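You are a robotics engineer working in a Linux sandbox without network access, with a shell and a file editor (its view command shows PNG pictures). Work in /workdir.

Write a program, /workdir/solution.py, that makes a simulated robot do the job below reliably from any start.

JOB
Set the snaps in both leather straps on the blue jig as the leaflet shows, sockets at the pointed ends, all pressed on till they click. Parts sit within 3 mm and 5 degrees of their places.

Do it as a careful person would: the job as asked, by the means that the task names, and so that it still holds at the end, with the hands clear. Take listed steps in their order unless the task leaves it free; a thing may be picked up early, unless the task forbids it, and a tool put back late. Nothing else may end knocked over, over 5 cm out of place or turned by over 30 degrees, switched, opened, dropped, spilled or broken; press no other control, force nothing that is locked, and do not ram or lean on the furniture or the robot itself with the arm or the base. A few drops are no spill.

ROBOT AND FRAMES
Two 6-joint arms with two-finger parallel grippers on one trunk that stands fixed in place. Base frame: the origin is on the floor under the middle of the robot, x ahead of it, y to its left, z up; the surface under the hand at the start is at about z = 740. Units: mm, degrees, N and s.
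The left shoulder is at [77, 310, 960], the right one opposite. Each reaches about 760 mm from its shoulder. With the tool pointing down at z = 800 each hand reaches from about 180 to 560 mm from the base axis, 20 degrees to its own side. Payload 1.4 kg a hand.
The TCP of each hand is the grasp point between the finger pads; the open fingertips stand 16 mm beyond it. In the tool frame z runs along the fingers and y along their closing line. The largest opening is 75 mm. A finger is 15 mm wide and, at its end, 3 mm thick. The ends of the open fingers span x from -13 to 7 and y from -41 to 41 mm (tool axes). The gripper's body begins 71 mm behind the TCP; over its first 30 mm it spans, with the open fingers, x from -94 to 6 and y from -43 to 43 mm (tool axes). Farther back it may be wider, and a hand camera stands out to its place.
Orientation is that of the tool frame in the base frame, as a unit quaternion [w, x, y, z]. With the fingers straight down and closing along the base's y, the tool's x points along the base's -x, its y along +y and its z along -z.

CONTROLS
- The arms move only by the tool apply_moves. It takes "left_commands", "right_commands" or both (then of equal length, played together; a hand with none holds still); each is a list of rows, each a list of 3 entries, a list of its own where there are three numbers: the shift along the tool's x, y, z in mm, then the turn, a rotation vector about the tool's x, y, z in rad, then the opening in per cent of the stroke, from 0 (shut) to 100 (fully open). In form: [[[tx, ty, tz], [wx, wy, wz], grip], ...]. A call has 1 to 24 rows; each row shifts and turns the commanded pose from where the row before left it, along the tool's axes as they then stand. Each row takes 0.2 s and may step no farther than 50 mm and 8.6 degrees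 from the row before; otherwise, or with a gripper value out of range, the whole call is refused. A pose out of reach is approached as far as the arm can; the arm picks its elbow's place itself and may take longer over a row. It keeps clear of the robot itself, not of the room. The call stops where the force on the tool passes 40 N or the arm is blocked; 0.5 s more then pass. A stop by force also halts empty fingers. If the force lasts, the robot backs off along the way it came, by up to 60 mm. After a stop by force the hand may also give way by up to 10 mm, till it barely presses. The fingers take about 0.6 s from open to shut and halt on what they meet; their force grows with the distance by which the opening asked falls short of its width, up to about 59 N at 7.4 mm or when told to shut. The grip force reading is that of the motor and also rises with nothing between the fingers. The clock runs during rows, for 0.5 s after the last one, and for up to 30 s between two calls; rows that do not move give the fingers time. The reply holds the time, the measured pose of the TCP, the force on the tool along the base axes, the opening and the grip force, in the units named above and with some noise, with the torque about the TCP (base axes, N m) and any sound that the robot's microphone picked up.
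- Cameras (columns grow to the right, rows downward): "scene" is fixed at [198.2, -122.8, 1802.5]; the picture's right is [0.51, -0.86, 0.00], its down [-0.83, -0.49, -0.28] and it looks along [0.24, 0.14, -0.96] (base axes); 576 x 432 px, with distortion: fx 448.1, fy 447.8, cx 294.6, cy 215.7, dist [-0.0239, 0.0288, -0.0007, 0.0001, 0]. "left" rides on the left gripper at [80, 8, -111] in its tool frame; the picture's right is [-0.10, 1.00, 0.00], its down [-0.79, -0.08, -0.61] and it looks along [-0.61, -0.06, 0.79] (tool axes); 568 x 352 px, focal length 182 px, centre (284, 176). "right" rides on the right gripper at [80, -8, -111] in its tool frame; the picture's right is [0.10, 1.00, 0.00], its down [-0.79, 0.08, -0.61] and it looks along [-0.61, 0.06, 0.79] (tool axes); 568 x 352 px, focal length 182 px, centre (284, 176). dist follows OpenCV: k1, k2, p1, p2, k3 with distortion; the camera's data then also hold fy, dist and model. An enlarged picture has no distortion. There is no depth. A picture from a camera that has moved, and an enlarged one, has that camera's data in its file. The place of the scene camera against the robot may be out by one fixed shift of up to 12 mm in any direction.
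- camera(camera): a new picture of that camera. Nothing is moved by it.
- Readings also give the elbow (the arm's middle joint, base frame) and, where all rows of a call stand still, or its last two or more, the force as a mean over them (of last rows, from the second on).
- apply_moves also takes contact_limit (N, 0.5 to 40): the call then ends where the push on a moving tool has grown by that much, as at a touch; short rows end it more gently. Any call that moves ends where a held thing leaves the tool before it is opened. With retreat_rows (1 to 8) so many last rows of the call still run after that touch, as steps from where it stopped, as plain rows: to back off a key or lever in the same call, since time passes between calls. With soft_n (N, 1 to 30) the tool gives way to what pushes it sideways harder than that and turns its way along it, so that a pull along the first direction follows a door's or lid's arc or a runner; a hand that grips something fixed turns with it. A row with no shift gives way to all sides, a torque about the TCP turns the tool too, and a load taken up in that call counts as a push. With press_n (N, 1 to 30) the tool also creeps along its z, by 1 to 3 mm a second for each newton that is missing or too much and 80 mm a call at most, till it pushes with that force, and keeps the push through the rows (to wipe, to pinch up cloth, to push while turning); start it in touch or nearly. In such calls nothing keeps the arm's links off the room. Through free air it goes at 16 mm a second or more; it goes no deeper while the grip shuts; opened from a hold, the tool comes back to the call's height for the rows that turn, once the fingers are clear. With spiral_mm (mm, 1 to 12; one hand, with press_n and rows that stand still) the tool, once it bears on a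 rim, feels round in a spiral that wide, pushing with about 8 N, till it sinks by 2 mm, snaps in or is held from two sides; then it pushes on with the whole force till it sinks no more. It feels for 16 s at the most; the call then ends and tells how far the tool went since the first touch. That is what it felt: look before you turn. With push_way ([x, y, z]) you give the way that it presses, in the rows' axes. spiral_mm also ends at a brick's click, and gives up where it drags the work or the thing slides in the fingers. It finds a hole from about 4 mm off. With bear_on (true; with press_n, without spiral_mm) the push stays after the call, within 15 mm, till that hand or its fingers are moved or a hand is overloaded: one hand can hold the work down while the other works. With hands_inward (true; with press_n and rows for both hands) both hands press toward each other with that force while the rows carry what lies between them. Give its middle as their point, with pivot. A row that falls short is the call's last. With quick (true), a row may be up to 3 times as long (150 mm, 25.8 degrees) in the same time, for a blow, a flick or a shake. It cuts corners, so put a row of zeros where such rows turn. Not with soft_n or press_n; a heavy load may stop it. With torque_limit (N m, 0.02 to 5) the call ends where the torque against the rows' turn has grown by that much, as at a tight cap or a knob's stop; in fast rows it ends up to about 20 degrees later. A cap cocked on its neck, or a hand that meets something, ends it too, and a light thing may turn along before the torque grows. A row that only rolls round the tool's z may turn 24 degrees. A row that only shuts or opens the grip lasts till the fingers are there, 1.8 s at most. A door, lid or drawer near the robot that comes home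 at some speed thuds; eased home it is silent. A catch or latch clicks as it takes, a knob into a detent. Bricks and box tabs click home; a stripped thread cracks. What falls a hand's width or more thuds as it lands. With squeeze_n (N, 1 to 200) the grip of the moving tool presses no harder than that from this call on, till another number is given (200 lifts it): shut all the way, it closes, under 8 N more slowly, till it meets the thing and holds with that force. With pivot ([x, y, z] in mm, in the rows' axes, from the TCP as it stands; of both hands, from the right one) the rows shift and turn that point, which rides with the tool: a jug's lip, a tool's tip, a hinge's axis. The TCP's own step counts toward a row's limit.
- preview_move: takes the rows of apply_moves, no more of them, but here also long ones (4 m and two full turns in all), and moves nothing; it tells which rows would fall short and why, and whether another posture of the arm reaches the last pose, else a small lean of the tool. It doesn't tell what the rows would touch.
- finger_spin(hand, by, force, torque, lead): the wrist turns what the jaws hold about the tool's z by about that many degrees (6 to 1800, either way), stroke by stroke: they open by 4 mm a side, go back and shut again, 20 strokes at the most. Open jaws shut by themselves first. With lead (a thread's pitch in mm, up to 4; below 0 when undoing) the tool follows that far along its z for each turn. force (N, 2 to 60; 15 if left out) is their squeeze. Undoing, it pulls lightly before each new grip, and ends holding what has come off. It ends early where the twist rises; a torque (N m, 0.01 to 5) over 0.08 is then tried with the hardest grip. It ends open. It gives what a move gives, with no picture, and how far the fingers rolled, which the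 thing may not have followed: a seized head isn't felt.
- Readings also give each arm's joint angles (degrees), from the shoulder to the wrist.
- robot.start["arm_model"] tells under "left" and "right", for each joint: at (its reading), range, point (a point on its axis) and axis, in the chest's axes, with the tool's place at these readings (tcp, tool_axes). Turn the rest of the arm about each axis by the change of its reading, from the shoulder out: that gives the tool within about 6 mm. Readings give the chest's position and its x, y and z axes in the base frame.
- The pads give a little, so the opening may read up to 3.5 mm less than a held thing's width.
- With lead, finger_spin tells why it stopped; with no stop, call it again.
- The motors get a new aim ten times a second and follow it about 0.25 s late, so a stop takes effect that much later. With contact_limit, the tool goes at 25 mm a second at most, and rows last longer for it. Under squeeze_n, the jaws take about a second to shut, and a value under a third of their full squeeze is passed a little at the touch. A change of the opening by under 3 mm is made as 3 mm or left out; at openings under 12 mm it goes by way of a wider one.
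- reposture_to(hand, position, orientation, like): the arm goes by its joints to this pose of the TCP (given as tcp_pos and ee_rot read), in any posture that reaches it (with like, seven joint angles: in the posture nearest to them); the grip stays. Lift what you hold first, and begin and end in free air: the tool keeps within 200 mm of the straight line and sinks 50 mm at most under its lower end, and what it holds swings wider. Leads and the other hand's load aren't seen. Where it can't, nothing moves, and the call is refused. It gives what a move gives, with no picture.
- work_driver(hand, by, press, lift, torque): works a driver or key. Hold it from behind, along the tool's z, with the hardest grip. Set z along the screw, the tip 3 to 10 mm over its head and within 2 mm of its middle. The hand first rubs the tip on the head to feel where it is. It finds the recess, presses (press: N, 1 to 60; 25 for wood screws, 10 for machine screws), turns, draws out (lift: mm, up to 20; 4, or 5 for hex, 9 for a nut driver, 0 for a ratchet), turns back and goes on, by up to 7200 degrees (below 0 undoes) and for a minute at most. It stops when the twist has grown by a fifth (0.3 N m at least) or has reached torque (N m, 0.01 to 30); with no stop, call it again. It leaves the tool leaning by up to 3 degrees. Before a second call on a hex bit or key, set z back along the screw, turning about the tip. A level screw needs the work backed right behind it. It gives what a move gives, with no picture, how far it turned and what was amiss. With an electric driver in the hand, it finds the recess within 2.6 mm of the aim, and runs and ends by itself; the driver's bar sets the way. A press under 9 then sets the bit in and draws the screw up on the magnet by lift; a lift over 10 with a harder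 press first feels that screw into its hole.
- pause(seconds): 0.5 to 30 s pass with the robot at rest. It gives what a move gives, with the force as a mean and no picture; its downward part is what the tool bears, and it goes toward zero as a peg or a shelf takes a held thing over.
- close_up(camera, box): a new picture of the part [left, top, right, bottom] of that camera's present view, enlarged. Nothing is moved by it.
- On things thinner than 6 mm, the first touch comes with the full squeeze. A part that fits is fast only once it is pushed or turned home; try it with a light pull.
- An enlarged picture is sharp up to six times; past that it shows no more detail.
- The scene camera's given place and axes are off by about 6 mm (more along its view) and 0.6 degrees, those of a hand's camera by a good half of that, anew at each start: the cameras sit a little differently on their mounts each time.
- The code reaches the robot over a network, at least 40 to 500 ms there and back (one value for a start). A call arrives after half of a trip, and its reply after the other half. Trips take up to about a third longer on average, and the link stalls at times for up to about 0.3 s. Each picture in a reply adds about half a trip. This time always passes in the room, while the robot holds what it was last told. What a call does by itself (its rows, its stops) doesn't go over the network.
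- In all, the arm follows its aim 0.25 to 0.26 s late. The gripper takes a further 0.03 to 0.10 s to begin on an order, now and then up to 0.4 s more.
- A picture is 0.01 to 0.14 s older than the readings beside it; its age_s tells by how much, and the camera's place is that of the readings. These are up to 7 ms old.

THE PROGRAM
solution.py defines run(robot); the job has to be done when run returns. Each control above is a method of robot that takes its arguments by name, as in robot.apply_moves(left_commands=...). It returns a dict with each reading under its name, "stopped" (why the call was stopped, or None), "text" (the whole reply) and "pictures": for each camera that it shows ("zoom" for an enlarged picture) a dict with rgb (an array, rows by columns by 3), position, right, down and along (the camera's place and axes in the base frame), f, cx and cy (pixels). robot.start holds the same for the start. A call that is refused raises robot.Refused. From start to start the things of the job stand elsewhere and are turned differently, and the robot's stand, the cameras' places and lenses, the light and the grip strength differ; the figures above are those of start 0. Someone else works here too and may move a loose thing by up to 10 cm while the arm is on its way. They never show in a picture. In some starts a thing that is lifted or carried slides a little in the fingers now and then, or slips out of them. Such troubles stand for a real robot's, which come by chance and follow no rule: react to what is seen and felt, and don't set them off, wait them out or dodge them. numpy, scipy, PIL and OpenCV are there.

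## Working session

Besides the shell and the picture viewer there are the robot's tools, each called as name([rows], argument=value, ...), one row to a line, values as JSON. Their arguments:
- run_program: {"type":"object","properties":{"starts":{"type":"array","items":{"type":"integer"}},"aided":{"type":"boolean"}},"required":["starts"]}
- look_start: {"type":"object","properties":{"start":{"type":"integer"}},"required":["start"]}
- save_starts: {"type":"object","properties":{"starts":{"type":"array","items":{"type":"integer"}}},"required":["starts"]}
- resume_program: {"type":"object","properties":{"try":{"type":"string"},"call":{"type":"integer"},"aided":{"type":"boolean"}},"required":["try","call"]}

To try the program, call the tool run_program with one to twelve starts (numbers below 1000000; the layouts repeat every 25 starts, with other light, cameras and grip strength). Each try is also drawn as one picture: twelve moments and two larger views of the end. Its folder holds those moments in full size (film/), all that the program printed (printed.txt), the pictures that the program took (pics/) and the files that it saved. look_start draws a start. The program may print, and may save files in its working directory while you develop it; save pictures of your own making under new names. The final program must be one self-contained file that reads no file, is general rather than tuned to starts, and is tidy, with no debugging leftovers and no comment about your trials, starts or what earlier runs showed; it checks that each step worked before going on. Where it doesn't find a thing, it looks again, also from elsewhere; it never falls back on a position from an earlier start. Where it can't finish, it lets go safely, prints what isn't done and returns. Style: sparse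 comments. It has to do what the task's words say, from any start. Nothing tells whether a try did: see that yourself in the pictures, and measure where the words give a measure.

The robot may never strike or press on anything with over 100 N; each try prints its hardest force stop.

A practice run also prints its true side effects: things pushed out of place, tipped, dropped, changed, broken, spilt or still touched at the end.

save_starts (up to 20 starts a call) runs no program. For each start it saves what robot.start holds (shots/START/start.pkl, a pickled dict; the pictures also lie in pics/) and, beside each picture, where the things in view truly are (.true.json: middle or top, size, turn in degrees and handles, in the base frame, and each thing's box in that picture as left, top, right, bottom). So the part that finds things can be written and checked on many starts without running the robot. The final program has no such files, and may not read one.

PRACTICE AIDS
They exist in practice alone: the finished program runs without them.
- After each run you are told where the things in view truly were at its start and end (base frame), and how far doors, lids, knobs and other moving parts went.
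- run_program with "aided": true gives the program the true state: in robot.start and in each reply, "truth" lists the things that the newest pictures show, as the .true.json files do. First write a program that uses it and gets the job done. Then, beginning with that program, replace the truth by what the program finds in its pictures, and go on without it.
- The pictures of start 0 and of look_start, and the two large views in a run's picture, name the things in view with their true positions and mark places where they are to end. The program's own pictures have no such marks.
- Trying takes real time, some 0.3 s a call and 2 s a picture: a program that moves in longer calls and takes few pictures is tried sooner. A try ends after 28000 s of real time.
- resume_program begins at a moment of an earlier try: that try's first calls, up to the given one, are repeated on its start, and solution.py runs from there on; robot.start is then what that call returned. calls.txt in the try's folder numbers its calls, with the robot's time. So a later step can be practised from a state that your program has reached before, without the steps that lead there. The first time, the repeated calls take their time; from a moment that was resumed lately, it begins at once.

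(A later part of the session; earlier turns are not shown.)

View /workdir/tmp/a.png

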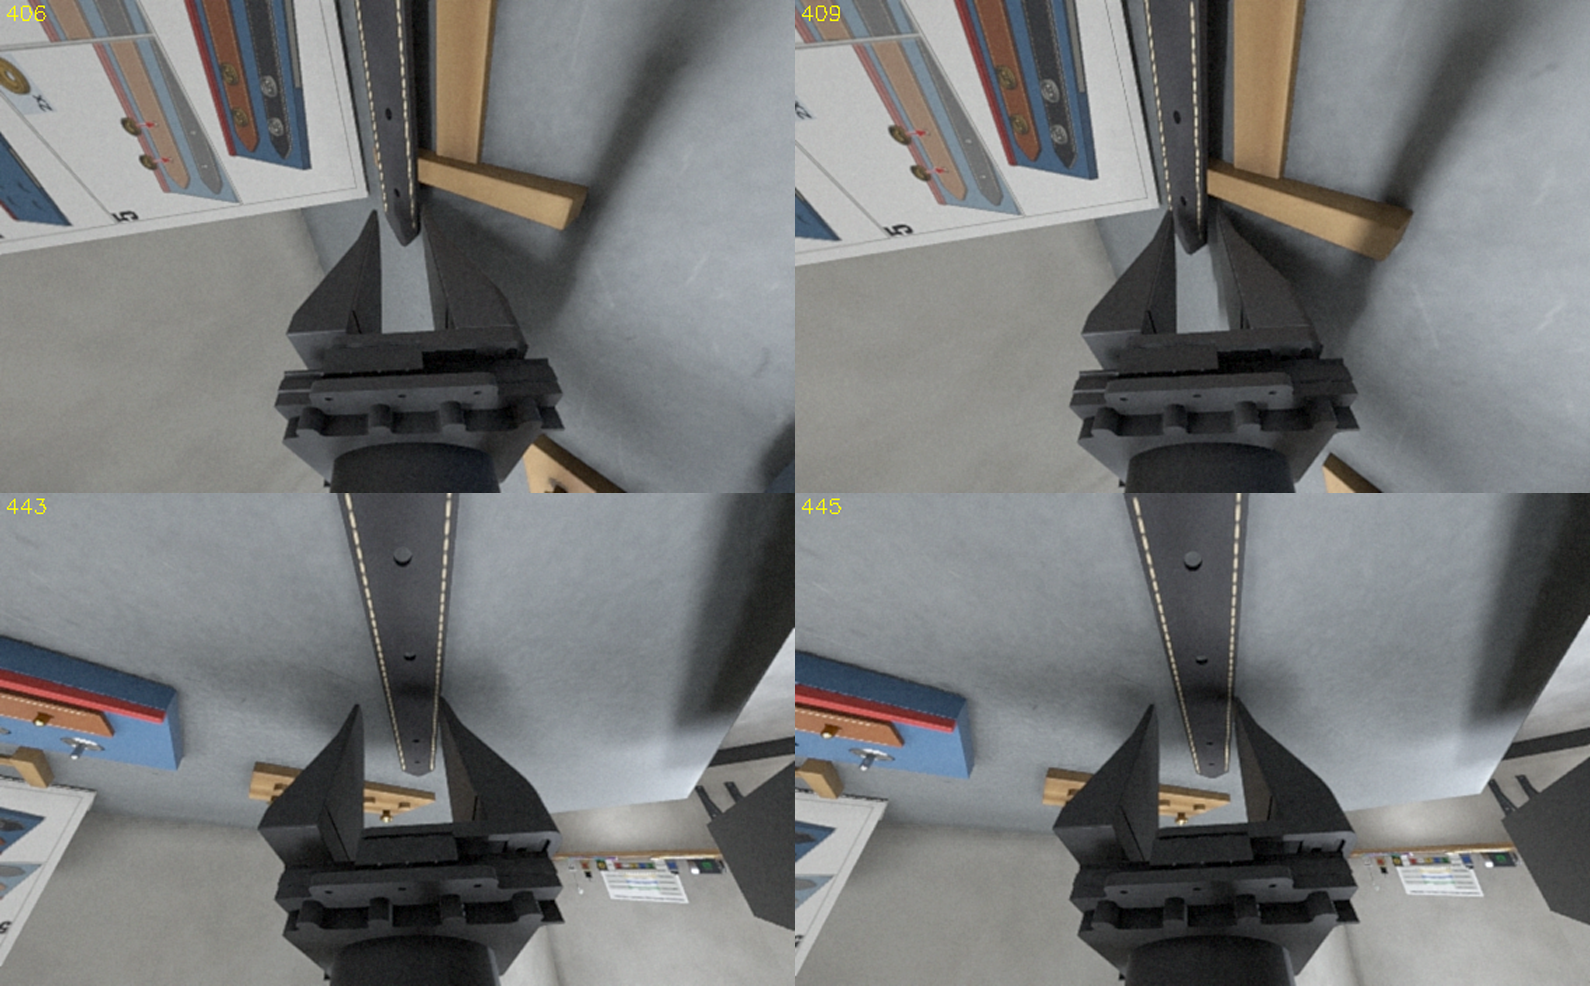

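```bash
cd /workdir && ls && wc -l src/*.py dev/*.py && cat mk.sh && cat src/a_geometry.py src/b_vision.py
```

```text
__pycache__
dev
mk.sh
mont.py
pics
runs
shots
solution.py
src
start0
tmp
   187 src/a_geometry.py
   236 src/b_vision.py
   159 src/c_things.py
    86 src/d_belief.py
   219 src/e_arm.py
   203 src/f_scene.py
   129 src/g_job.py
   259 src/h_parts.py
   198 src/i_straps.py
    18 src/j_run.py
    35 dev/arm0.py
    41 dev/arm1.py
    20 dev/bench.py
    27 dev/bench_fit.py
    22 dev/bench_make.py
    97 dev/hooks.py
    25 dev/id.py
    35 dev/id2.py
    43 dev/id3.py
    42 dev/kin.py
    55 dev/lib.py
     4 dev/quiet.py
    26 dev/replay.py
     6 dev/show.py
    20 dev/t.py
    24 dev/t2.py
    17 dev/t3.py
    81 dev/vis0.py
  2314 total
#!/bin/sh
cd /workdir; cat src/*.py dev/hooks.py ${1:-dev/t.py} > solution.py; python3 -m py_compile solution.py && python3 -m pyflakes solution.py 2>/dev/null | head
"""Sets the snaps in two leather straps on the blue jig, guided by the hand cameras."""
import re
from collections import namedtuple
from functools import cached_property
from itertools import islice, product

import cv2
import numpy as np
from numpy.linalg import norm
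from scipy.linalg import block_diag
from scipy.optimize import least_squares
from scipy.spatial.transform import Rotation

UP = np.array([0., 0., 1.])


class Trouble(Exception):
    """The job cannot go on."""


class Setback(Trouble):
    """A step has not worked and may be tried again."""


# ---------------------------------------------------------------- geometry

def vec(*v):
    return np.array(v, float)


def unit(v):
    return np.asarray(v, float) / (norm(v, axis=-1, keepdims=True) + 1e-12)


def spin(w):
    return cv2.Rodrigues(np.asarray(w, float))[0]


def unspin(R):
    return Rotation.from_matrix(R).as_rotvec()


def about(axis, deg):
    c, s = np.cos(np.radians(deg)), np.sin(np.radians(deg))
    i, j = (axis + 1) % 3, (axis + 2) % 3
    R = np.eye(3)
    R[i, i], R[i, j], R[j, i], R[j, j] = c, -s, s, c
    return R


def wrap(deg):
    return (deg + 180) % 360 - 180


def bearing(v):
    return np.degrees(np.arctan2(v[1], v[0]))


def heading(deg):
    return about(2, deg)[:, 0]


def tipped(R):
    return np.degrees(np.arccos(np.clip(R[2, 2], -1, 1)))


def ranked(plans):
    return [plan for _, plan in sorted(plans, key=lambda plan: -plan[0])]


def cross_matrix(v):
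    return np.array([[0, -v[2], v[1]], [v[2], 0, -v[0]], [-v[1], v[0], 0]])


def carried(lever):
    """Turns a twist about one point into the twist about a point that lies lever away."""
    return np.block([[np.eye(3), -cross_matrix(lever)], [np.zeros((3, 3)), np.eye(3)]])


def attitude(toward, lean, cant=0.):
    """Fingers down, leaning toward a bearing; cant tips their closing line."""
    return about(2, toward) @ about(0, cant) @ about(1, -lean) @ np.diag([-1., 1., -1.])


class Pose:
    def __init__(self, p=(0, 0, 0), R=np.eye(3)):
        self.p, self.R = np.array(p, float), R

    def __call__(self, X):
        return np.asarray(X, float) @ self.R.T + self.p

    def __mul__(self, other):
        return Pose(self(other.p), self.R @ other.R)

    def __add__(self, shift):
        return Pose(self.p + shift, self.R)

    @property
    def inv(self):
        return Pose(-self.p @ self.R, self.R.T)

    @property
    def yaw(self):
        return bearing(self.R[:, 0])

    def nudged(self, twist):
        return Pose(self.p + twist[:3], spin(twist[3:]) @ self.R)

    def turned(self, axis, deg, pivot):
        turn = spin(axis * np.radians(deg))
        return Pose(pivot + turn @ (self.p - pivot), turn @ self.R)

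    def twist_to(self, other):
        return np.r_[other.p - self.p, unspin(other.R @ self.R.T)]


def flat(p, yaw):
    return Pose(p, about(2, yaw))


class Linkage:
    """One arm's kinematics. Joints: yaw, shoulder, elbow, pitch, swing, roll, in degrees."""
    SKEW = 13.8
    MOTORS = [0, 1, 3, 4, 5, 6]
    # The front upper edge (x, z) of the robot's body, and balls on the hand that the robot keeps clear of it.
    BODY = vec(143, 857)
    BALLS = vec([0, 0, 16, 40], [0, 0, -30, 52], [-44, 45, -80, 48], [-44, -45, -80, 48], [-94, 0, -75, 60], [100, 0, -115, 18], [-44, 0, -166, 46])

    def __init__(self, model, chest):
        point, axis = np.array(model['point']) + chest, np.array(model['axis'])
        self.base = vec(*point[0][:2], point[1][2])
        self.offset = norm((point[1] - point[0])[:2])
        wrist = point[5] + axis[5] * ((point[6] - point[5]) @ axis[5])
        self.upper, self.fore = norm(point[3] - point[1]), norm(point[4] - point[3])
        self.link = norm(wrist - point[4])
        self.wrist = np.array(model['tool_axes']) @ (wrist - model['tcp'] - chest)
        q = self.joints(Pose(model['tcp'] + chest, np.transpose(model['tool_axes'])))
        self.signs = np.sign([a @ b for a, (_, b) in zip(axis[self.MOTORS], self.chain(q)[1])])
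        self.zero = q - self.signs * np.array(model['at'])[self.MOTORS]

    def angles(self, readings):
        return self.zero + self.signs * np.array(readings)[self.MOTORS]

    def chain(self, q):
        R, p, joints = about(2, q[0]), self.base, [(self.base, UP)]
        p = p + R[:, 0] * self.offset
        for angle, length in zip(q[1:4], (self.upper, self.fore, self.link)):
            joints.append((p, R[:, 1]))
            R = R @ about(1, angle)
            p = p + R[:, 2] * length
        joints.append((p, -R[:, 0]))
        R = R @ about(0, -q[4])
        joints.append((p, R[:, 2]))
        R = R @ about(2, q[5])
        return Pose(p - R @ self.wrist, R), joints

    def pose(self, q):
        return self.chain(q)[0]

    def jacobian(self, q):
        tool, joints = self.chain(q)
        return np.array([np.r_[cross_matrix(a) @ (tool.p - p), a] for p, a in joints]).T

    def solve(self, tool):
        """The joints for a pose, and how much farther the arm could stretch."""
        w = tool(self.wrist) - self.base
        out = unit([w[0], w[1], 0])
        side, z = vec(-out[1], out[0], 0), tool.R[:, 2]
        d = unit(z - side * (z @ side))
        k = w - d * self.link - out * self.offset
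        r, h = k @ out, k[2]
        span = np.hypot(r, h)
        bend = np.arccos(np.clip((span ** 2 - self.upper ** 2 - self.fore ** 2) / (2 * self.upper * self.fore), -1, 1))
        shoulder = np.arctan2(r, h) - np.arctan2(self.fore * np.sin(bend), self.upper + self.fore * np.cos(bend))
        pitch = np.arctan2(d @ out, d[2]) % (2 * np.pi) - shoulder - bend
        x = cross_matrix(side) @ d
        roll = np.arctan2(tool.R[:, 0] @ cross_matrix(z) @ x, tool.R[:, 0] @ x)
        return np.degrees([np.arctan2(w[1], w[0]), shoulder, bend, pitch, np.arcsin(z @ side), roll]), self.upper + self.fore - 2.5 - span

    def joints(self, tool):
        return self.solve(tool)[0]

    def room(self, tool):
        """Least distance from a limit, in mm or in degrees; negative when out of reach."""
        q, stretch = self.solve(tool)
        gap = norm(np.maximum(tool(self.BALLS[:, :3])[:, ::2] - self.BODY, 0), axis=1) - self.BALLS[:, 3]
        return min(stretch, gap.min() - 8, 155 - q[2], 85 - abs(q[3] - self.SKEW), 85 - abs(q[4]), 116 - abs(q[5]))


# ---------------------------------------------------------------- pictures

class Picture:
    def __init__(self, shot, pose, screens):
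        self.rgb = cv2.GaussianBlur(shot['rgb'].astype(np.float32), (0, 0), .7)
        self.f, self.centre, self.pose = shot['f'], vec(shot['cx'], shot['cy']) - .5, pose
        self.free = np.zeros(self.rgb.shape[:2], np.uint8)
        self.free[3:-3, 3:-3] = 1
        self.free = self.without(screens)

    def pixel(self, X):
        d = self.pose.inv(X)
        return self.centre + self.f * d[..., :2] / np.maximum(d[..., 2:], 5.)

    def ray(self, uv):
        return self.pose.R @ vec(*(uv - self.centre) / self.f, 1)

    def on_level(self, uv, z):
        ray = self.ray(uv)
        return self.pose.p + ray * (z - self.pose.p[2]) / ray[2]

    @cached_property
    def slant(self):
        """Direction of the edges at each pixel, as a doubled angle; faint ones count less."""
        gv, gu = np.gradient(np.log(self.rgb + 25), axis=(0, 1))
        power = cv2.dilate(np.sum(gu ** 2 + gv ** 2, 2), np.ones((3, 3))) + .003
        return np.dstack([np.sum(gu ** 2 - gv ** 2, 2), np.sum(2 * gu * gv, 2)]) / power[..., None]

    def scale(self, X):
        return self.f / max(self.pose.inv(X)[2], 5.)

    def without(self, screens):
        """Mask of what is left in view behind convex bodies, each given by its corners."""
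        free = self.free.copy()
        for corners in screens:
            depth = self.pose.inv(corners)[:, 2] - 10
            ahead = depth > 0
            cuts = [a + (b - a) * s / (s - t) for a, s in zip(corners[ahead], depth[ahead]) for b, t in zip(corners[~ahead], depth[~ahead])]
            if ahead.any():
                outline = cv2.convexHull(np.round(self.pixel(np.vstack([corners[ahead], *cuts]))).astype(np.int32))
                cv2.fillConvexPoly(free, outline, 0)
                cv2.polylines(free, [outline], True, 0, 3)
        return free

    def project(self, pose, edges):
        """Those of a thing's edges that show from here: points, pixels, outward directions in the picture, looks."""
        X, face = pose(edges[:, :3]), edges[:, 13]
        uv = self.pixel(X)
        along, out, down = (self.pixel(X + way @ pose.R.T) - uv for way in (.2 * edges[:, 3:6], .2 * edges[:, 6:9], -np.outer(face, UP)))
        across = unit(along[:, ::-1] * [-1, 1])
        across *= np.sign(np.sum(across * out, 1))[:, None]
        width = np.sum(down * across, 1) * np.sign(face)
        shows = (edges[:, 14] < width) & (width <= edges[:, 15])
        return X[shows], uv[shows], across[shows], edges[shows, 9:13]


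def sample(image, uv, how=cv2.INTER_LINEAR):
    grid = uv.reshape(len(uv), -1, 2).astype(np.float32)
    return cv2.remap(image, grid, None, how).reshape(uv.shape[:-1] + image.shape[2:])


def edge_rows(X, along, out, step=(0, 0, 0), thread=False, face=0., over=-np.inf, under=np.inf):
    """Points of an edge or a thread, with direction, outward normal and the step in colour across it.

    An upright face may reach down from the edge (or up, if negative); the edge counts while that face looks over and under so many pixels wide.
    """
    return np.column_stack([np.broadcast_to(c, (len(X), n)) for c, n in
                            ((X, 3), (along, 3), (out, 3), (step, 3), (thread, 1), (face, 1), (over, 1), (under, 1))])


def moved(edges, pose):
    return np.c_[pose(edges[:, :3]), edges[:, 3:6] @ pose.R.T, edges[:, 6:9] @ pose.R.T, edges[:, 9:]]


def circle(centre, radius, count=32, **options):
    out = np.array([heading(a) for a in (np.arange(count) + .5) * 360 / count])
    return edge_rows(centre + radius * out, np.cross(UP, out), out, **options)


def segment(a, b, **options):
    count = int(norm(b - a) / 4) + 1
    X = a + np.outer((np.arange(count) + .5) / count, b - a)
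    return edge_rows(X, unit(b - a), np.cross(unit(b - a), UP), **options)


def polygon(outline, z, **options):
    return np.vstack([segment(vec(*a, z), vec(*b, z), **options) for a, b in zip(outline, np.roll(outline, -1, 0))])


def rectangle(x0, x1, y0, y1):
    return np.array([[x0, y0], [x1, y0], [x1, y1], [x0, y1]], float)


def solid(outline, low, high):
    return np.array([[*p, z] for p in outline for z in (low, high)])


def peaks(profile):
    """For the inner samples of each row: whether it is a peak, and where between the samples that lies."""
    before, here, after = profile[:, :-2], profile[:, 1:-1], profile[:, 2:]
    return (here >= after) & (here > before), np.clip((before - after) / (2 * (before - 2 * here + after) - 1e-9), -1, 1)


def nearest_edges(picture, uv, across, looks, reach):
    """How far across each expected edge the picture shows one, and how clearly: told by colour, placed by brightness."""
    k = np.arange(-reach - 2.5, reach + 2.6, .5)
    line = uv[:, None] + k[:, None] * across[:, None]
    colour = sum(sample(picture.rgb, line + j * across[:, None, ::-1] * [-1, 1]) for j in (-1, 0, 1)) / 3
    level, step, thread = np.log(colour + 25), looks[:, :3], looks[:, 3:] > 0
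    change = np.where(thread[..., None], level[:, 3:-3] - (level[:, :-6] + level[:, 6:]) / 2, level[:, 4:-2] - level[:, 2:-4])
    slope = np.where(step.any(1)[:, None], np.einsum('ijk,ik->ij', change, step), norm(change, axis=2) / 1.7)
    rows, k, strength = np.arange(len(uv)), k[4:-4], slope[:, 1:-1]
    merit = peaks(slope)[0] * (np.minimum(strength, .07) + .1 * strength) * np.exp(-.5 * (k / reach) ** 2)
    best = merit.argmax(1)
    clear = np.clip(strength[rows, best] / .045, 0, 1) * (merit[rows, best] > 0)
    rise = colour[:, 4:-2] ** 1.5 - colour[:, 2:-4] ** 1.5
    light, sense = rise @ [.45, .9, .15], np.sign(step.sum(1))[:, None]
    sharp = np.where(thread, slope, np.where(sense, sense * light, np.hypot(light, rise[..., 0] - rise[..., 2])))
    peak, finer = peaks(sharp)
    near = peak * sharp[:, 1:-1] * np.maximum(1 - ((k - k[best, None]) / 2) ** 2, 0)
    best = near.argmax(1)
    return k[best] + .5 * finer[rows, best], clear * (near[rows, best] > 0)


# Share is the part of the edges that agree among those that fix the least certain direction; bulk is that among all.
Fit = namedtuple('Fit', 'pose doubt share bulk')


def fit_edges(picture, edges, expected, doubt, screens=(), start=None, slack=0.):
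    """The pose that lays a thing's edges on the picture's."""
    free, prior, pose = picture.without(screens), np.linalg.inv(doubt), start or expected
    grain = max(1., (picture.f / 180) ** .5)
    reach = None
    for _ in range(12):
        X, uv, across, looks = picture.project(pose, edges)
        local = picture.pose.inv(X)
        keep = (sample(free, uv, cv2.INTER_NEAREST) > 0) & (local[:, 2] > 40)
        if keep.sum() < 15:
            return Fit(expected, doubt, 0., 0.)
        X, uv, across, looks, local = X[keep], uv[keep], across[keep], looks[keep], local[keep]
        m = np.c_[across, -np.sum(across * local[:, :2], 1) / local[:, 2]] * picture.f / local[:, 2:] @ picture.pose.R.T
        J = np.c_[m, np.cross(X - pose.p, m)]
        if reach is None:
            spread = slack * picture.scale(pose.p) or 2.5 * np.sqrt(np.sum(J @ doubt * J, 1).mean())
            reach = np.clip(spread, 3 * grain, 12 * grain)
        gap, clear = nearest_edges(picture, uv, across, looks, reach)
        back, shift, weight = pose.twist_to(expected), np.zeros(6), 4 / grain ** 2 / (1 + len(X) / 60)
        for width in (reach, reach / 2, reach / 4):
            w = weight * clear / (1 + ((gap - J @ shift) / width) ** 2)
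            known = J.T * w @ J + prior
            shift = np.linalg.solve(known, J.T @ (w * gap) + prior @ back)
        pose, moved = pose.nudged(shift), abs(J @ shift).mean()
        if reach <= 2 * grain and moved < .1:
            break
        reach = max(2 * grain, reach * (.85 if moved > reach / 6 else .55))
    agree = (abs(gap - J @ shift) < .8 * grain) & (clear > .4)
    ways = unit(np.c_[J[:, :2], (J[:, 5] - np.cross(X.mean(0) - pose.p, m)[:, 2]) / 60])
    share = np.linalg.eigvals(np.linalg.solve(ways.T @ ways + np.eye(3), ways[agree].T @ ways[agree] + np.eye(3) / 2)).real.min()
    return Fit(pose, np.linalg.inv(known), share, agree.mean())


def match_shape(picture, edges, pose, reach, free=None):
    """Where in the picture, within reach mm, a small thing's edges fit best, and how well."""
    free = picture.free if free is None else free
    _, uv, across, _ = picture.project(pose, edges)
    keep = sample(free, uv, cv2.INTER_NEAREST) > 0
    if keep.sum() < max(25, len(uv) / 4):
        return picture.pixel(pose.p), 0.
    uv, across = uv[keep], across[keep]
    span = int(reach * picture.scale(pose.p)) + 2
    low = np.floor(uv.min(0)).astype(int) - 2
    size = np.ceil(uv.max(0)).astype(int) + 3 - low
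    window = np.stack(np.meshgrid(*(np.arange(a - span, a + n + span) for a, n in zip(low, size))), -1)
    slant = sample(picture.slant, window, cv2.INTER_NEAREST) * sample(free, window, cv2.INTER_NEAREST)[..., None]
    pattern, corner = np.zeros((size[1], size[0], 2), np.float32), np.floor(uv).astype(int)
    for d in ((0, 0), (0, 1), (1, 0), (1, 1)):
        share = np.prod(1 - abs(corner + d - uv), 1)[:, None]
        np.add.at(pattern, tuple((corner + d - low).T[::-1]),
                  share * np.c_[across[:, 0] ** 2 - across[:, 1] ** 2, 2 * across.prod(1)])
    score = cv2.matchTemplate(slant.astype(np.float32), pattern, cv2.TM_CCORR) / len(uv)
    score = cv2.GaussianBlur(score, (0, 0), .6)
    v, u = np.add(np.unravel_index(score[1:-1, 1:-1].argmax(), np.subtract(score.shape, 2)), 1)
    finer = [np.clip((a - c) / (2 * (a - 2 * b + c) - 1e-9), -1, 1) for a, b, c in (score[v, u - 1:u + 2], score[v - 1:v + 2, u])]
    return picture.pixel(pose.p) + [u - span, v - span] + finer, score[v, u]


def colour_classes(rgb, seen):
    """Masks of the job's colours in a view from above, with the table taken as grey."""
    level = np.log(rgb + 8)
    tint = level[..., ::2] - level[..., 1:2]
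    dull = seen & (norm(tint, axis=2) < .17)
    r, b = np.moveaxis(tint - (np.median(tint[dull], 0) if dull.any() else 0), 2, 0)
    light = np.where(seen, level.mean(2), 0)
    neutral, tan = np.hypot(r, b) < .16, r > .13 - .56 * b
    dark = cv2.morphologyEx(light, cv2.MORPH_CLOSE, np.ones((17, 17))) - light > .33
    classes = dict(blue=(b - r > .37) & (b > .13), red=(r > .2) & (b > -.13), wood=(b < -.22) & ~tan,
                   brown=tan & (b < -.15) & (r > .25), black=neutral & dark, table=neutral & ~dark)
    return {name: (mask & seen).astype(np.float32) for name, mask in classes.items()}


def sweep(picture, shape, level, around, radius, screens=()):
    """Places of a flat thing's colours within radius of a point, best first."""
    cell, half = 3, 52
    ticks = np.arange(-radius // cell - half, radius // cell + half + 1) * cell
    grid = np.dstack([*np.meshgrid(around[0] + ticks, around[1] + ticks), np.full((len(ticks),) * 2, level)])
    uv = picture.pixel(grid)
    seen = (sample(picture.without(screens), uv, cv2.INTER_NEAREST) > 0) & (picture.pose.inv(grid)[..., 2] > 40)
    classes = colour_classes(sample(picture.rgb, uv), seen)
    scores, yaws = [], range(0, 360, 6)
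    for yaw in yaws:
        score = 0
        for name, outline, inside, beside in shape.paint:
            body = np.zeros((2 * half + 1,) * 2, np.float32)
            cv2.fillPoly(body, [np.round(outline @ about(2, yaw)[:2, :2].T / cell + half).astype(np.int32)], 1)
            pattern = inside * body + beside * (cv2.dilate(body, np.ones((9, 9))) - body)
            score = score + cv2.matchTemplate(classes[name], pattern, cv2.TM_CCORR)
        scores.append(score * cell ** 2 / cv2.contourArea(shape.outline.astype(np.float32)))
    places = grid[half:-half, half:-half]
    best, turn = np.max(scores, 0) * (places[..., 0] < shape.farthest), np.argmax(scores, 0)
    while best.max() > .2:
        at = np.unravel_index(best.argmax(), best.shape)
        yield flat(places[at], yaws[turn[at]])
        best[norm(places - places[at], axis=2) < 110] = 0


def dark_tip(picture, X):
    """Middle of the topmost 7 square mm of the dark finger that ends near X."""
    scale = picture.scale(X)
    low = np.maximum(picture.pixel(X) - 10 * scale, 0).astype(int)
    patch = picture.rgb[low[1]:low[1] + int(24 * scale), low[0]:low[0] + int(20 * scale)].mean(2).astype(np.uint8)
    dark = cv2.threshold(patch, 0, 1, cv2.THRESH_BINARY_INV | cv2.THRESH_OTSU)[1]
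    labels = cv2.connectedComponents(dark)[1]
    v, u = np.nonzero(labels == np.bincount(labels.ravel(), dark.ravel()).argmax())
    return low + np.c_[u, v][:int(7 * scale ** 2)].mean(0)
```

```bash
cd /workdir && cat src/c_things.py src/d_belief.py
```

```text
# ---------------------------------------------------------------- the things of the job

TABLE = 740.
HOLES, STANDS = (-85, -43, 43, 85), (-75, -25, 25, 75)
ROWS = {'brass': 24, 'nickel': -30}
POCKET_DEPTH, PEDESTAL, RAILS, LEATHER, STRAP_TOP = 3.6, 8., 14., 3.5, 3.8
GLARE = 1.003  # bright metal looks that much larger than it is
WARM, BRIGHT = vec(1, 0, -1), vec(1, 1, 1) / 3


class Slab:
    """A flat thing; its frame lies in its top face. Its blocks are boxes that the hands keep clear of."""

    def __init__(self, name, outline, height, colour, step, farthest):
        self.name, self.outline, self.height, self.farthest = name, outline, height, farthest
        creased = height > 5
        self.edges = np.vstack([polygon(outline, 0, step=step, face=height, under=.7 * creased),
                                polygon(outline, -height, step=step, face=-height, over=3.5 * creased)]
                               + [polygon(outline, 0, step=-BRIGHT, face=height, over=.7)] * creased)
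        self.corners = solid(outline, -height, 0)
        self.blocks = [(self.corners.min(0), self.corners.max(0))]
        self.paint = [(colour, outline, 1, -1), ('table', outline, -.7, 0)]


def jig_shape():
    shape = Slab('jig', rectangle(-135, 135, -59, 59), 15.8, 'blue', WARM, 680)
    fence = [segment(vec(-135 * way, y, z), vec(135 * way, y, z), **looks) for way, y, z, looks in (
        (1, 53.5, 5.5, dict(step=-WARM, face=5.5, under=.7)), (1, 53.5, 0, dict(step=BRIGHT / 3 - WARM, face=-5.5, over=.7)),
        (1, 53.5, 5.5, dict(step=-BRIGHT, face=5.5, over=3.5)), (-1, 59.1, 5.5, dict(step=-WARM, face=21.3, under=.7)),
        (-1, 59.1, 5.5, dict(step=-BRIGHT, face=21.3, over=.7)), (-1, 59.1, 0, dict(step=-WARM, face=-5.5, over=3.5)))]
    x, y, z = shape.edges[:, :3].T
    fenced, labelled = (y > 58.5) & (z == 0), (y < -58.5) & (abs(x) < 48) & (shape.edges[:, 14] > 0)
    shape.edges = np.vstack([shape.edges[~fenced & ~labelled], *fence])
    shape.paint.append(('red', rectangle(-135, 135, 53, 59), 4, 2))
    shape.blocks.append(((-135, 53, 0), (135, 59, 6)))
    return shape


def board_shape():
    shape = Slab('board', rectangle(-105, 105, -55, 55), 12., 'wood', -WARM, 720)
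    shape.blocks += [((x - 6, y - 6, 0), (x + 6, y + 6, PEDESTAL + 4)) for x in STANDS for y in (-26, 26)]
    return shape


def strap_shape(colour):
    outline = vec([-125.5, -3], [-110, -16], [108, -16], [108, 16], [-110, 16], [-125.5, 3])
    shape = Slab(colour + ' strap', outline, LEATHER, colour, -WARM if colour == 'brown' else BRIGHT, 880)
    seams = [segment(vec(-100, y, 0), vec(100, y, 0), step=BRIGHT, thread=True) for y in (-13.2, 13.2)]
    holes = [circle(vec(x, 0, 0), 2.9, 12) for x in HOLES]
    ends = shape.edges[abs(shape.edges[:, 7]) < .95]
    shape.edges = np.vstack([shape.edges if colour == 'brown' else ends, *seams, *holes])
    return shape


class Turned:
    """A turned part, from its profile (radius, height) up the outside and in to the axis; its frame lies in its foot."""

    def __init__(self, name, profile, tiers=()):
        self.name, self.profile = name, vec(*profile)
        self.radius, self.height = self.profile.max(0)
        self.rings = np.vstack([circle(z * UP, r, int(12 + 4 * r)) for r, z in profile if r])
        self.corners = self.rings[::4, :3]
        self.middle = UP * np.mean([z for r, z in profile if r == self.radius])
        self.blocks = [((-r, -r, 0), (r, r, z)) for r, z in tiers]

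    def resting(self, R, X):
        """The pose in which it lies, so turned, on a surface at X."""
        return Pose(X - R @ self.middle * [1, 1, 0] - (self.corners @ R[2]).min() * UP, R)

    def edges(self, eye):
        """The rings and upright outlines that can be seen from a point in the part's frame."""
        side = unit(np.cross(UP, eye))
        walls = [edge_rows(s * r * side + np.outer(np.arange(z + .3, top, .6), UP), UP, s * side)
                 for (r, z), (above, top) in zip(self.profile, self.profile[1:]) if r == above and top > z + 1 for s in (-1, 1)]
        rows = np.vstack([self.rings, *walls])
        sight = rows[:, None, :3] + np.arange(.4, 16, .4)[:, None] * unit(eye)
        section = np.c_[norm(sight[..., :2], axis=2).ravel(), sight[..., 2].ravel()]
        body = np.zeros((200, 300), np.uint8)
        cv2.fillPoly(body, [np.round(np.vstack([[0, 0], self.profile]) * 10).astype(np.int32)], 1)
        blocked = sample(cv2.erode(body, np.ones((3, 3))), section.reshape(len(rows), -1, 2) * 10, cv2.INTER_NEAREST)
        return rows[~blocked.any(1)]


JIG = jig_shape()
POCKET, FILLED_POCKET = circle(0, 10.6, 20, step=BRIGHT), circle(0, 10.3, 20, step=-WARM)
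BOARD = board_shape()
STRAPS = {'brass': strap_shape('brown'), 'nickel': strap_shape('black')}
# The rails, their crossbar and the leaflet's stand, from the brown strap as it lies on them.
RACK = [((-74, -24.5, -18), (-62, 86, -3.5)), ((54, -24.5, -18), (66, 86, -3.5)), ((-68, 16, -18), (60, 46, -11)),
        ((-300, 90, -18), (300, 300, 40)), ((-300, 110, 40), (300, 300, 300))]
CAP = Turned('cap', [(8.6, 0), (10, 1.15), (10, 2.95), (9.25, 3.85), (7.75, 3.85), (7.4, 3.3), (2.25, 3.3), (2.25, 13), (1.2, 14), (0, 14)],
             [(9, 3.8), (2.2, 14)])
SOCKET = Turned('socket', [(9.5, 0), (9.5, 4.9), (8.45, 6.2), (6.85, 6.2), (6.1, 5.4), (6.1, 1.5), (2.5, 1.5), (2.5, 0)], [(8.5, 6.2)])
STUD = Turned('stud', [(9.5, 0), (9.5, 1.4), (8.9, 2), (5, 2), (5, 4.8), (5.7, 6.2), (4.7, 8), (2.5, 8), (2.5, 0)], [(8.5, 2), (5, 8)])
POST = Turned('post', [(2.25, 0), (2.25, 5.8), (1.2, 6.8), (0, 6.8)])


def tumbles(tilts, step):
    """Ways that a turned part may lie."""
    return [about(2, way) @ about(1, tilt) for tilt in tilts
            for way in np.linspace(0, 360, max(1, round(360 / step * np.sin(np.radians(tilt)))), endpoint=False)]


def gripper(opening):
    """Convex bodies that together cover the fingers and the palm, in the tool frame."""
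    tip = [(7, -.3, 16.5), (7, 3.3, 16.5), (-6, -.3, 16.5), (-6, 3.3, 16.5), (7, -.3, -14), (7, 10.5, -14), (-28, -.3, -14)]
    root = [(7, -.3, -12), (7, 10, -12), (-26, -.3, -12), (7, -.3, -68), (7, 26, -55), (7, 26, -68), (-94, -.3, -72)]
    fingers = [(vec(*body) + [0, opening / 2, 0]) * [1, side, 1] for body in (tip, root) for side in (-1, 1)]
    return fingers + [solid(rectangle(-94, 8, -45, 45), -120, -63)]


def skin(opening):
    """Points all over the hand, with its camera and its motor, in the tool frame."""
    z = np.r_[-70:0:10, 0:17:4]
    back = np.interp(z, (-70, -14, 16), (-94, -28, -5))
    thick = np.interp(z, (-58, -14, 16), (26, 10.5, 3))
    fingers = [(x, side * (opening / 2 + t), z) for z, b, t in zip(z, back, thick)
               for x in np.linspace(b, 7, 6) for side in (-1, 1)]
    palm = [(x, y, -71) for x in np.linspace(-94, 6, 8) for y in (-43, -20, 0, 20, 43)]
    return np.vstack([fingers, palm, solid(rectangle(-135, -94, -35, 35), -190, -110), solid(rectangle(65, 100, -25, 25), -130, -100)])


class Obstacles:
    """Boxes, each given by a frame and two corners."""

    def __init__(self, boxes):
        self.R = np.array([frame.R for frame, _, _ in boxes])
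        self.low, self.high = (np.array([box[i] + box[0].p @ box[0].R for box in boxes])[:, None] for i in (1, 2))

    def clearance(self, X):
        """Least distance of points from them; negative inside one."""
        Y = X @ self.R
        beyond = np.maximum(self.low - Y, Y - self.high)
        return (norm(np.maximum(beyond, 0), axis=2) + np.minimum(beyond.max(2), 0)).min()


class Thing:
    """Something that lies on the table, rests on another thing or rides in a hand."""

    def __init__(self, shape, pose, base=None, metal=None):
        self.shape, self.metal, self.name = shape, metal, f'{metal} {shape.name}' if metal else shape.name
        self.put(pose, base)

    def put(self, pose, base=None):
        self.base, self.local, self.astray = base, base.pose.inv * pose if base else pose, False

    @property
    def pose(self):
        return self.base.pose * self.local if self.base else self.local

    @property
    def corners(self):
        return self.pose(self.shape.corners)

    def lose(self):
        self.put(self.pose)
        self.astray = True


# ---------------------------------------------------------------- where the hands truly are

def spread(mm, deg):
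    return np.diag(np.r_[np.broadcast_to(mm, 3), np.radians(np.broadcast_to(deg, 3))] ** 2)


class Belief:
    """Kalman filter over the landmarks' poses and each arm's errors: joint offsets, tool offset, a local remainder."""
    LOCAL = spread(2.5, .5)
    RESTING = spread((0, 0, .3), (.04, .04, 0))
    ADRIFT = spread((100, 100, 0), (0, 0, 45))

    def __init__(self):
        self.x, self.P = np.zeros(0), np.zeros((0, 0))
        self.index, self.origin, self.posture = {}, {}, {}

    def enter(self, key, *doubts):
        start = len(self.x)
        self.P = block_diag(self.P, *doubts)
        self.x = np.r_[self.x, np.zeros(len(self.P) - start)]
        self.index[key] = np.arange(start, len(self.x))

    def add_arm(self, arm):
        self.enter(arm, np.diag(np.radians([.7, 1, 1.5, 2.5, 2.5, 2.5]) ** 2), spread(4, .5), self.LOCAL)
        self.posture[arm] = np.zeros(6)

    def add_landmark(self, thing):
        self.enter(thing, self.RESTING + self.ADRIFT)
        self.origin[thing] = thing.pose

    def forget(self, thing):
        self.origin.pop(thing, None)
        self.index.pop(thing, None)

    def nearness(self, arm, q):
        return np.exp(-norm(q - self.posture[arm]) / 30)

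    def true_tool(self, arm, read):
        joints, offset, local = self.x[self.index[arm]].reshape(3, 6)
        q = arm.linkage.joints(read)
        tool = arm.linkage.pose(q + np.degrees(joints)) * arm.linkage.pose(q).inv * read * Pose().nudged(offset)
        return tool.nudged(local * self.nearness(arm, q))

    def reading_for(self, arm, tool):
        read = tool
        for _ in range(3):
            read = read.nudged(self.true_tool(arm, read).twist_to(tool))
        return read

    def age(self, arm):
        """Lets the local remainder fade with the way that the arm has gone since the last look."""
        q, i = arm.joints, self.index[arm][12:]
        keep = min(self.nearness(arm, q), .99)
        self.x[i] *= keep
        self.P[i] *= keep
        self.P[:, i] *= keep
        self.P[np.ix_(i, i)] += (1 - keep ** 2) * self.LOCAL
        self.posture[arm] = q

    def sensitivity(self, arm, thing):
        tool, A = arm.pose, np.zeros((6, len(self.x)))
        errors = np.c_[arm.linkage.jacobian(self.posture[arm]), block_diag(tool.R, tool.R), np.eye(6)]
        A[:, self.index[arm]] = -carried(thing.pose.p - tool.p) @ errors
        if thing in self.index:
            A[:, self.index[thing]] = np.eye(6)
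        return A

    def doubt(self, arm, thing):
        A = self.sensitivity(arm, thing)
        return A @ self.P @ A.T

    def unsettle(self, thing):
        self.P[np.ix_(self.index[thing], self.index[thing])] += self.ADRIFT

    def learn(self, arm, thing, seen, doubt):
        """Takes over a landmark's pose as fitted in this arm's picture."""
        before, relative = self.doubt(arm, thing), arm.pose.inv * seen
        gain = self.P @ self.sensitivity(arm, thing).T @ np.linalg.inv(before)
        for _ in range(4):
            self.x += gain @ thing.pose.twist_to(arm.pose * relative)
            for landmark, origin in self.origin.items():
                landmark.put(origin.nudged(self.x[self.index[landmark]]))
        self.P -= gain @ (before - doubt) @ gain.T
        self.P = (self.P + self.P.T) / 2
```

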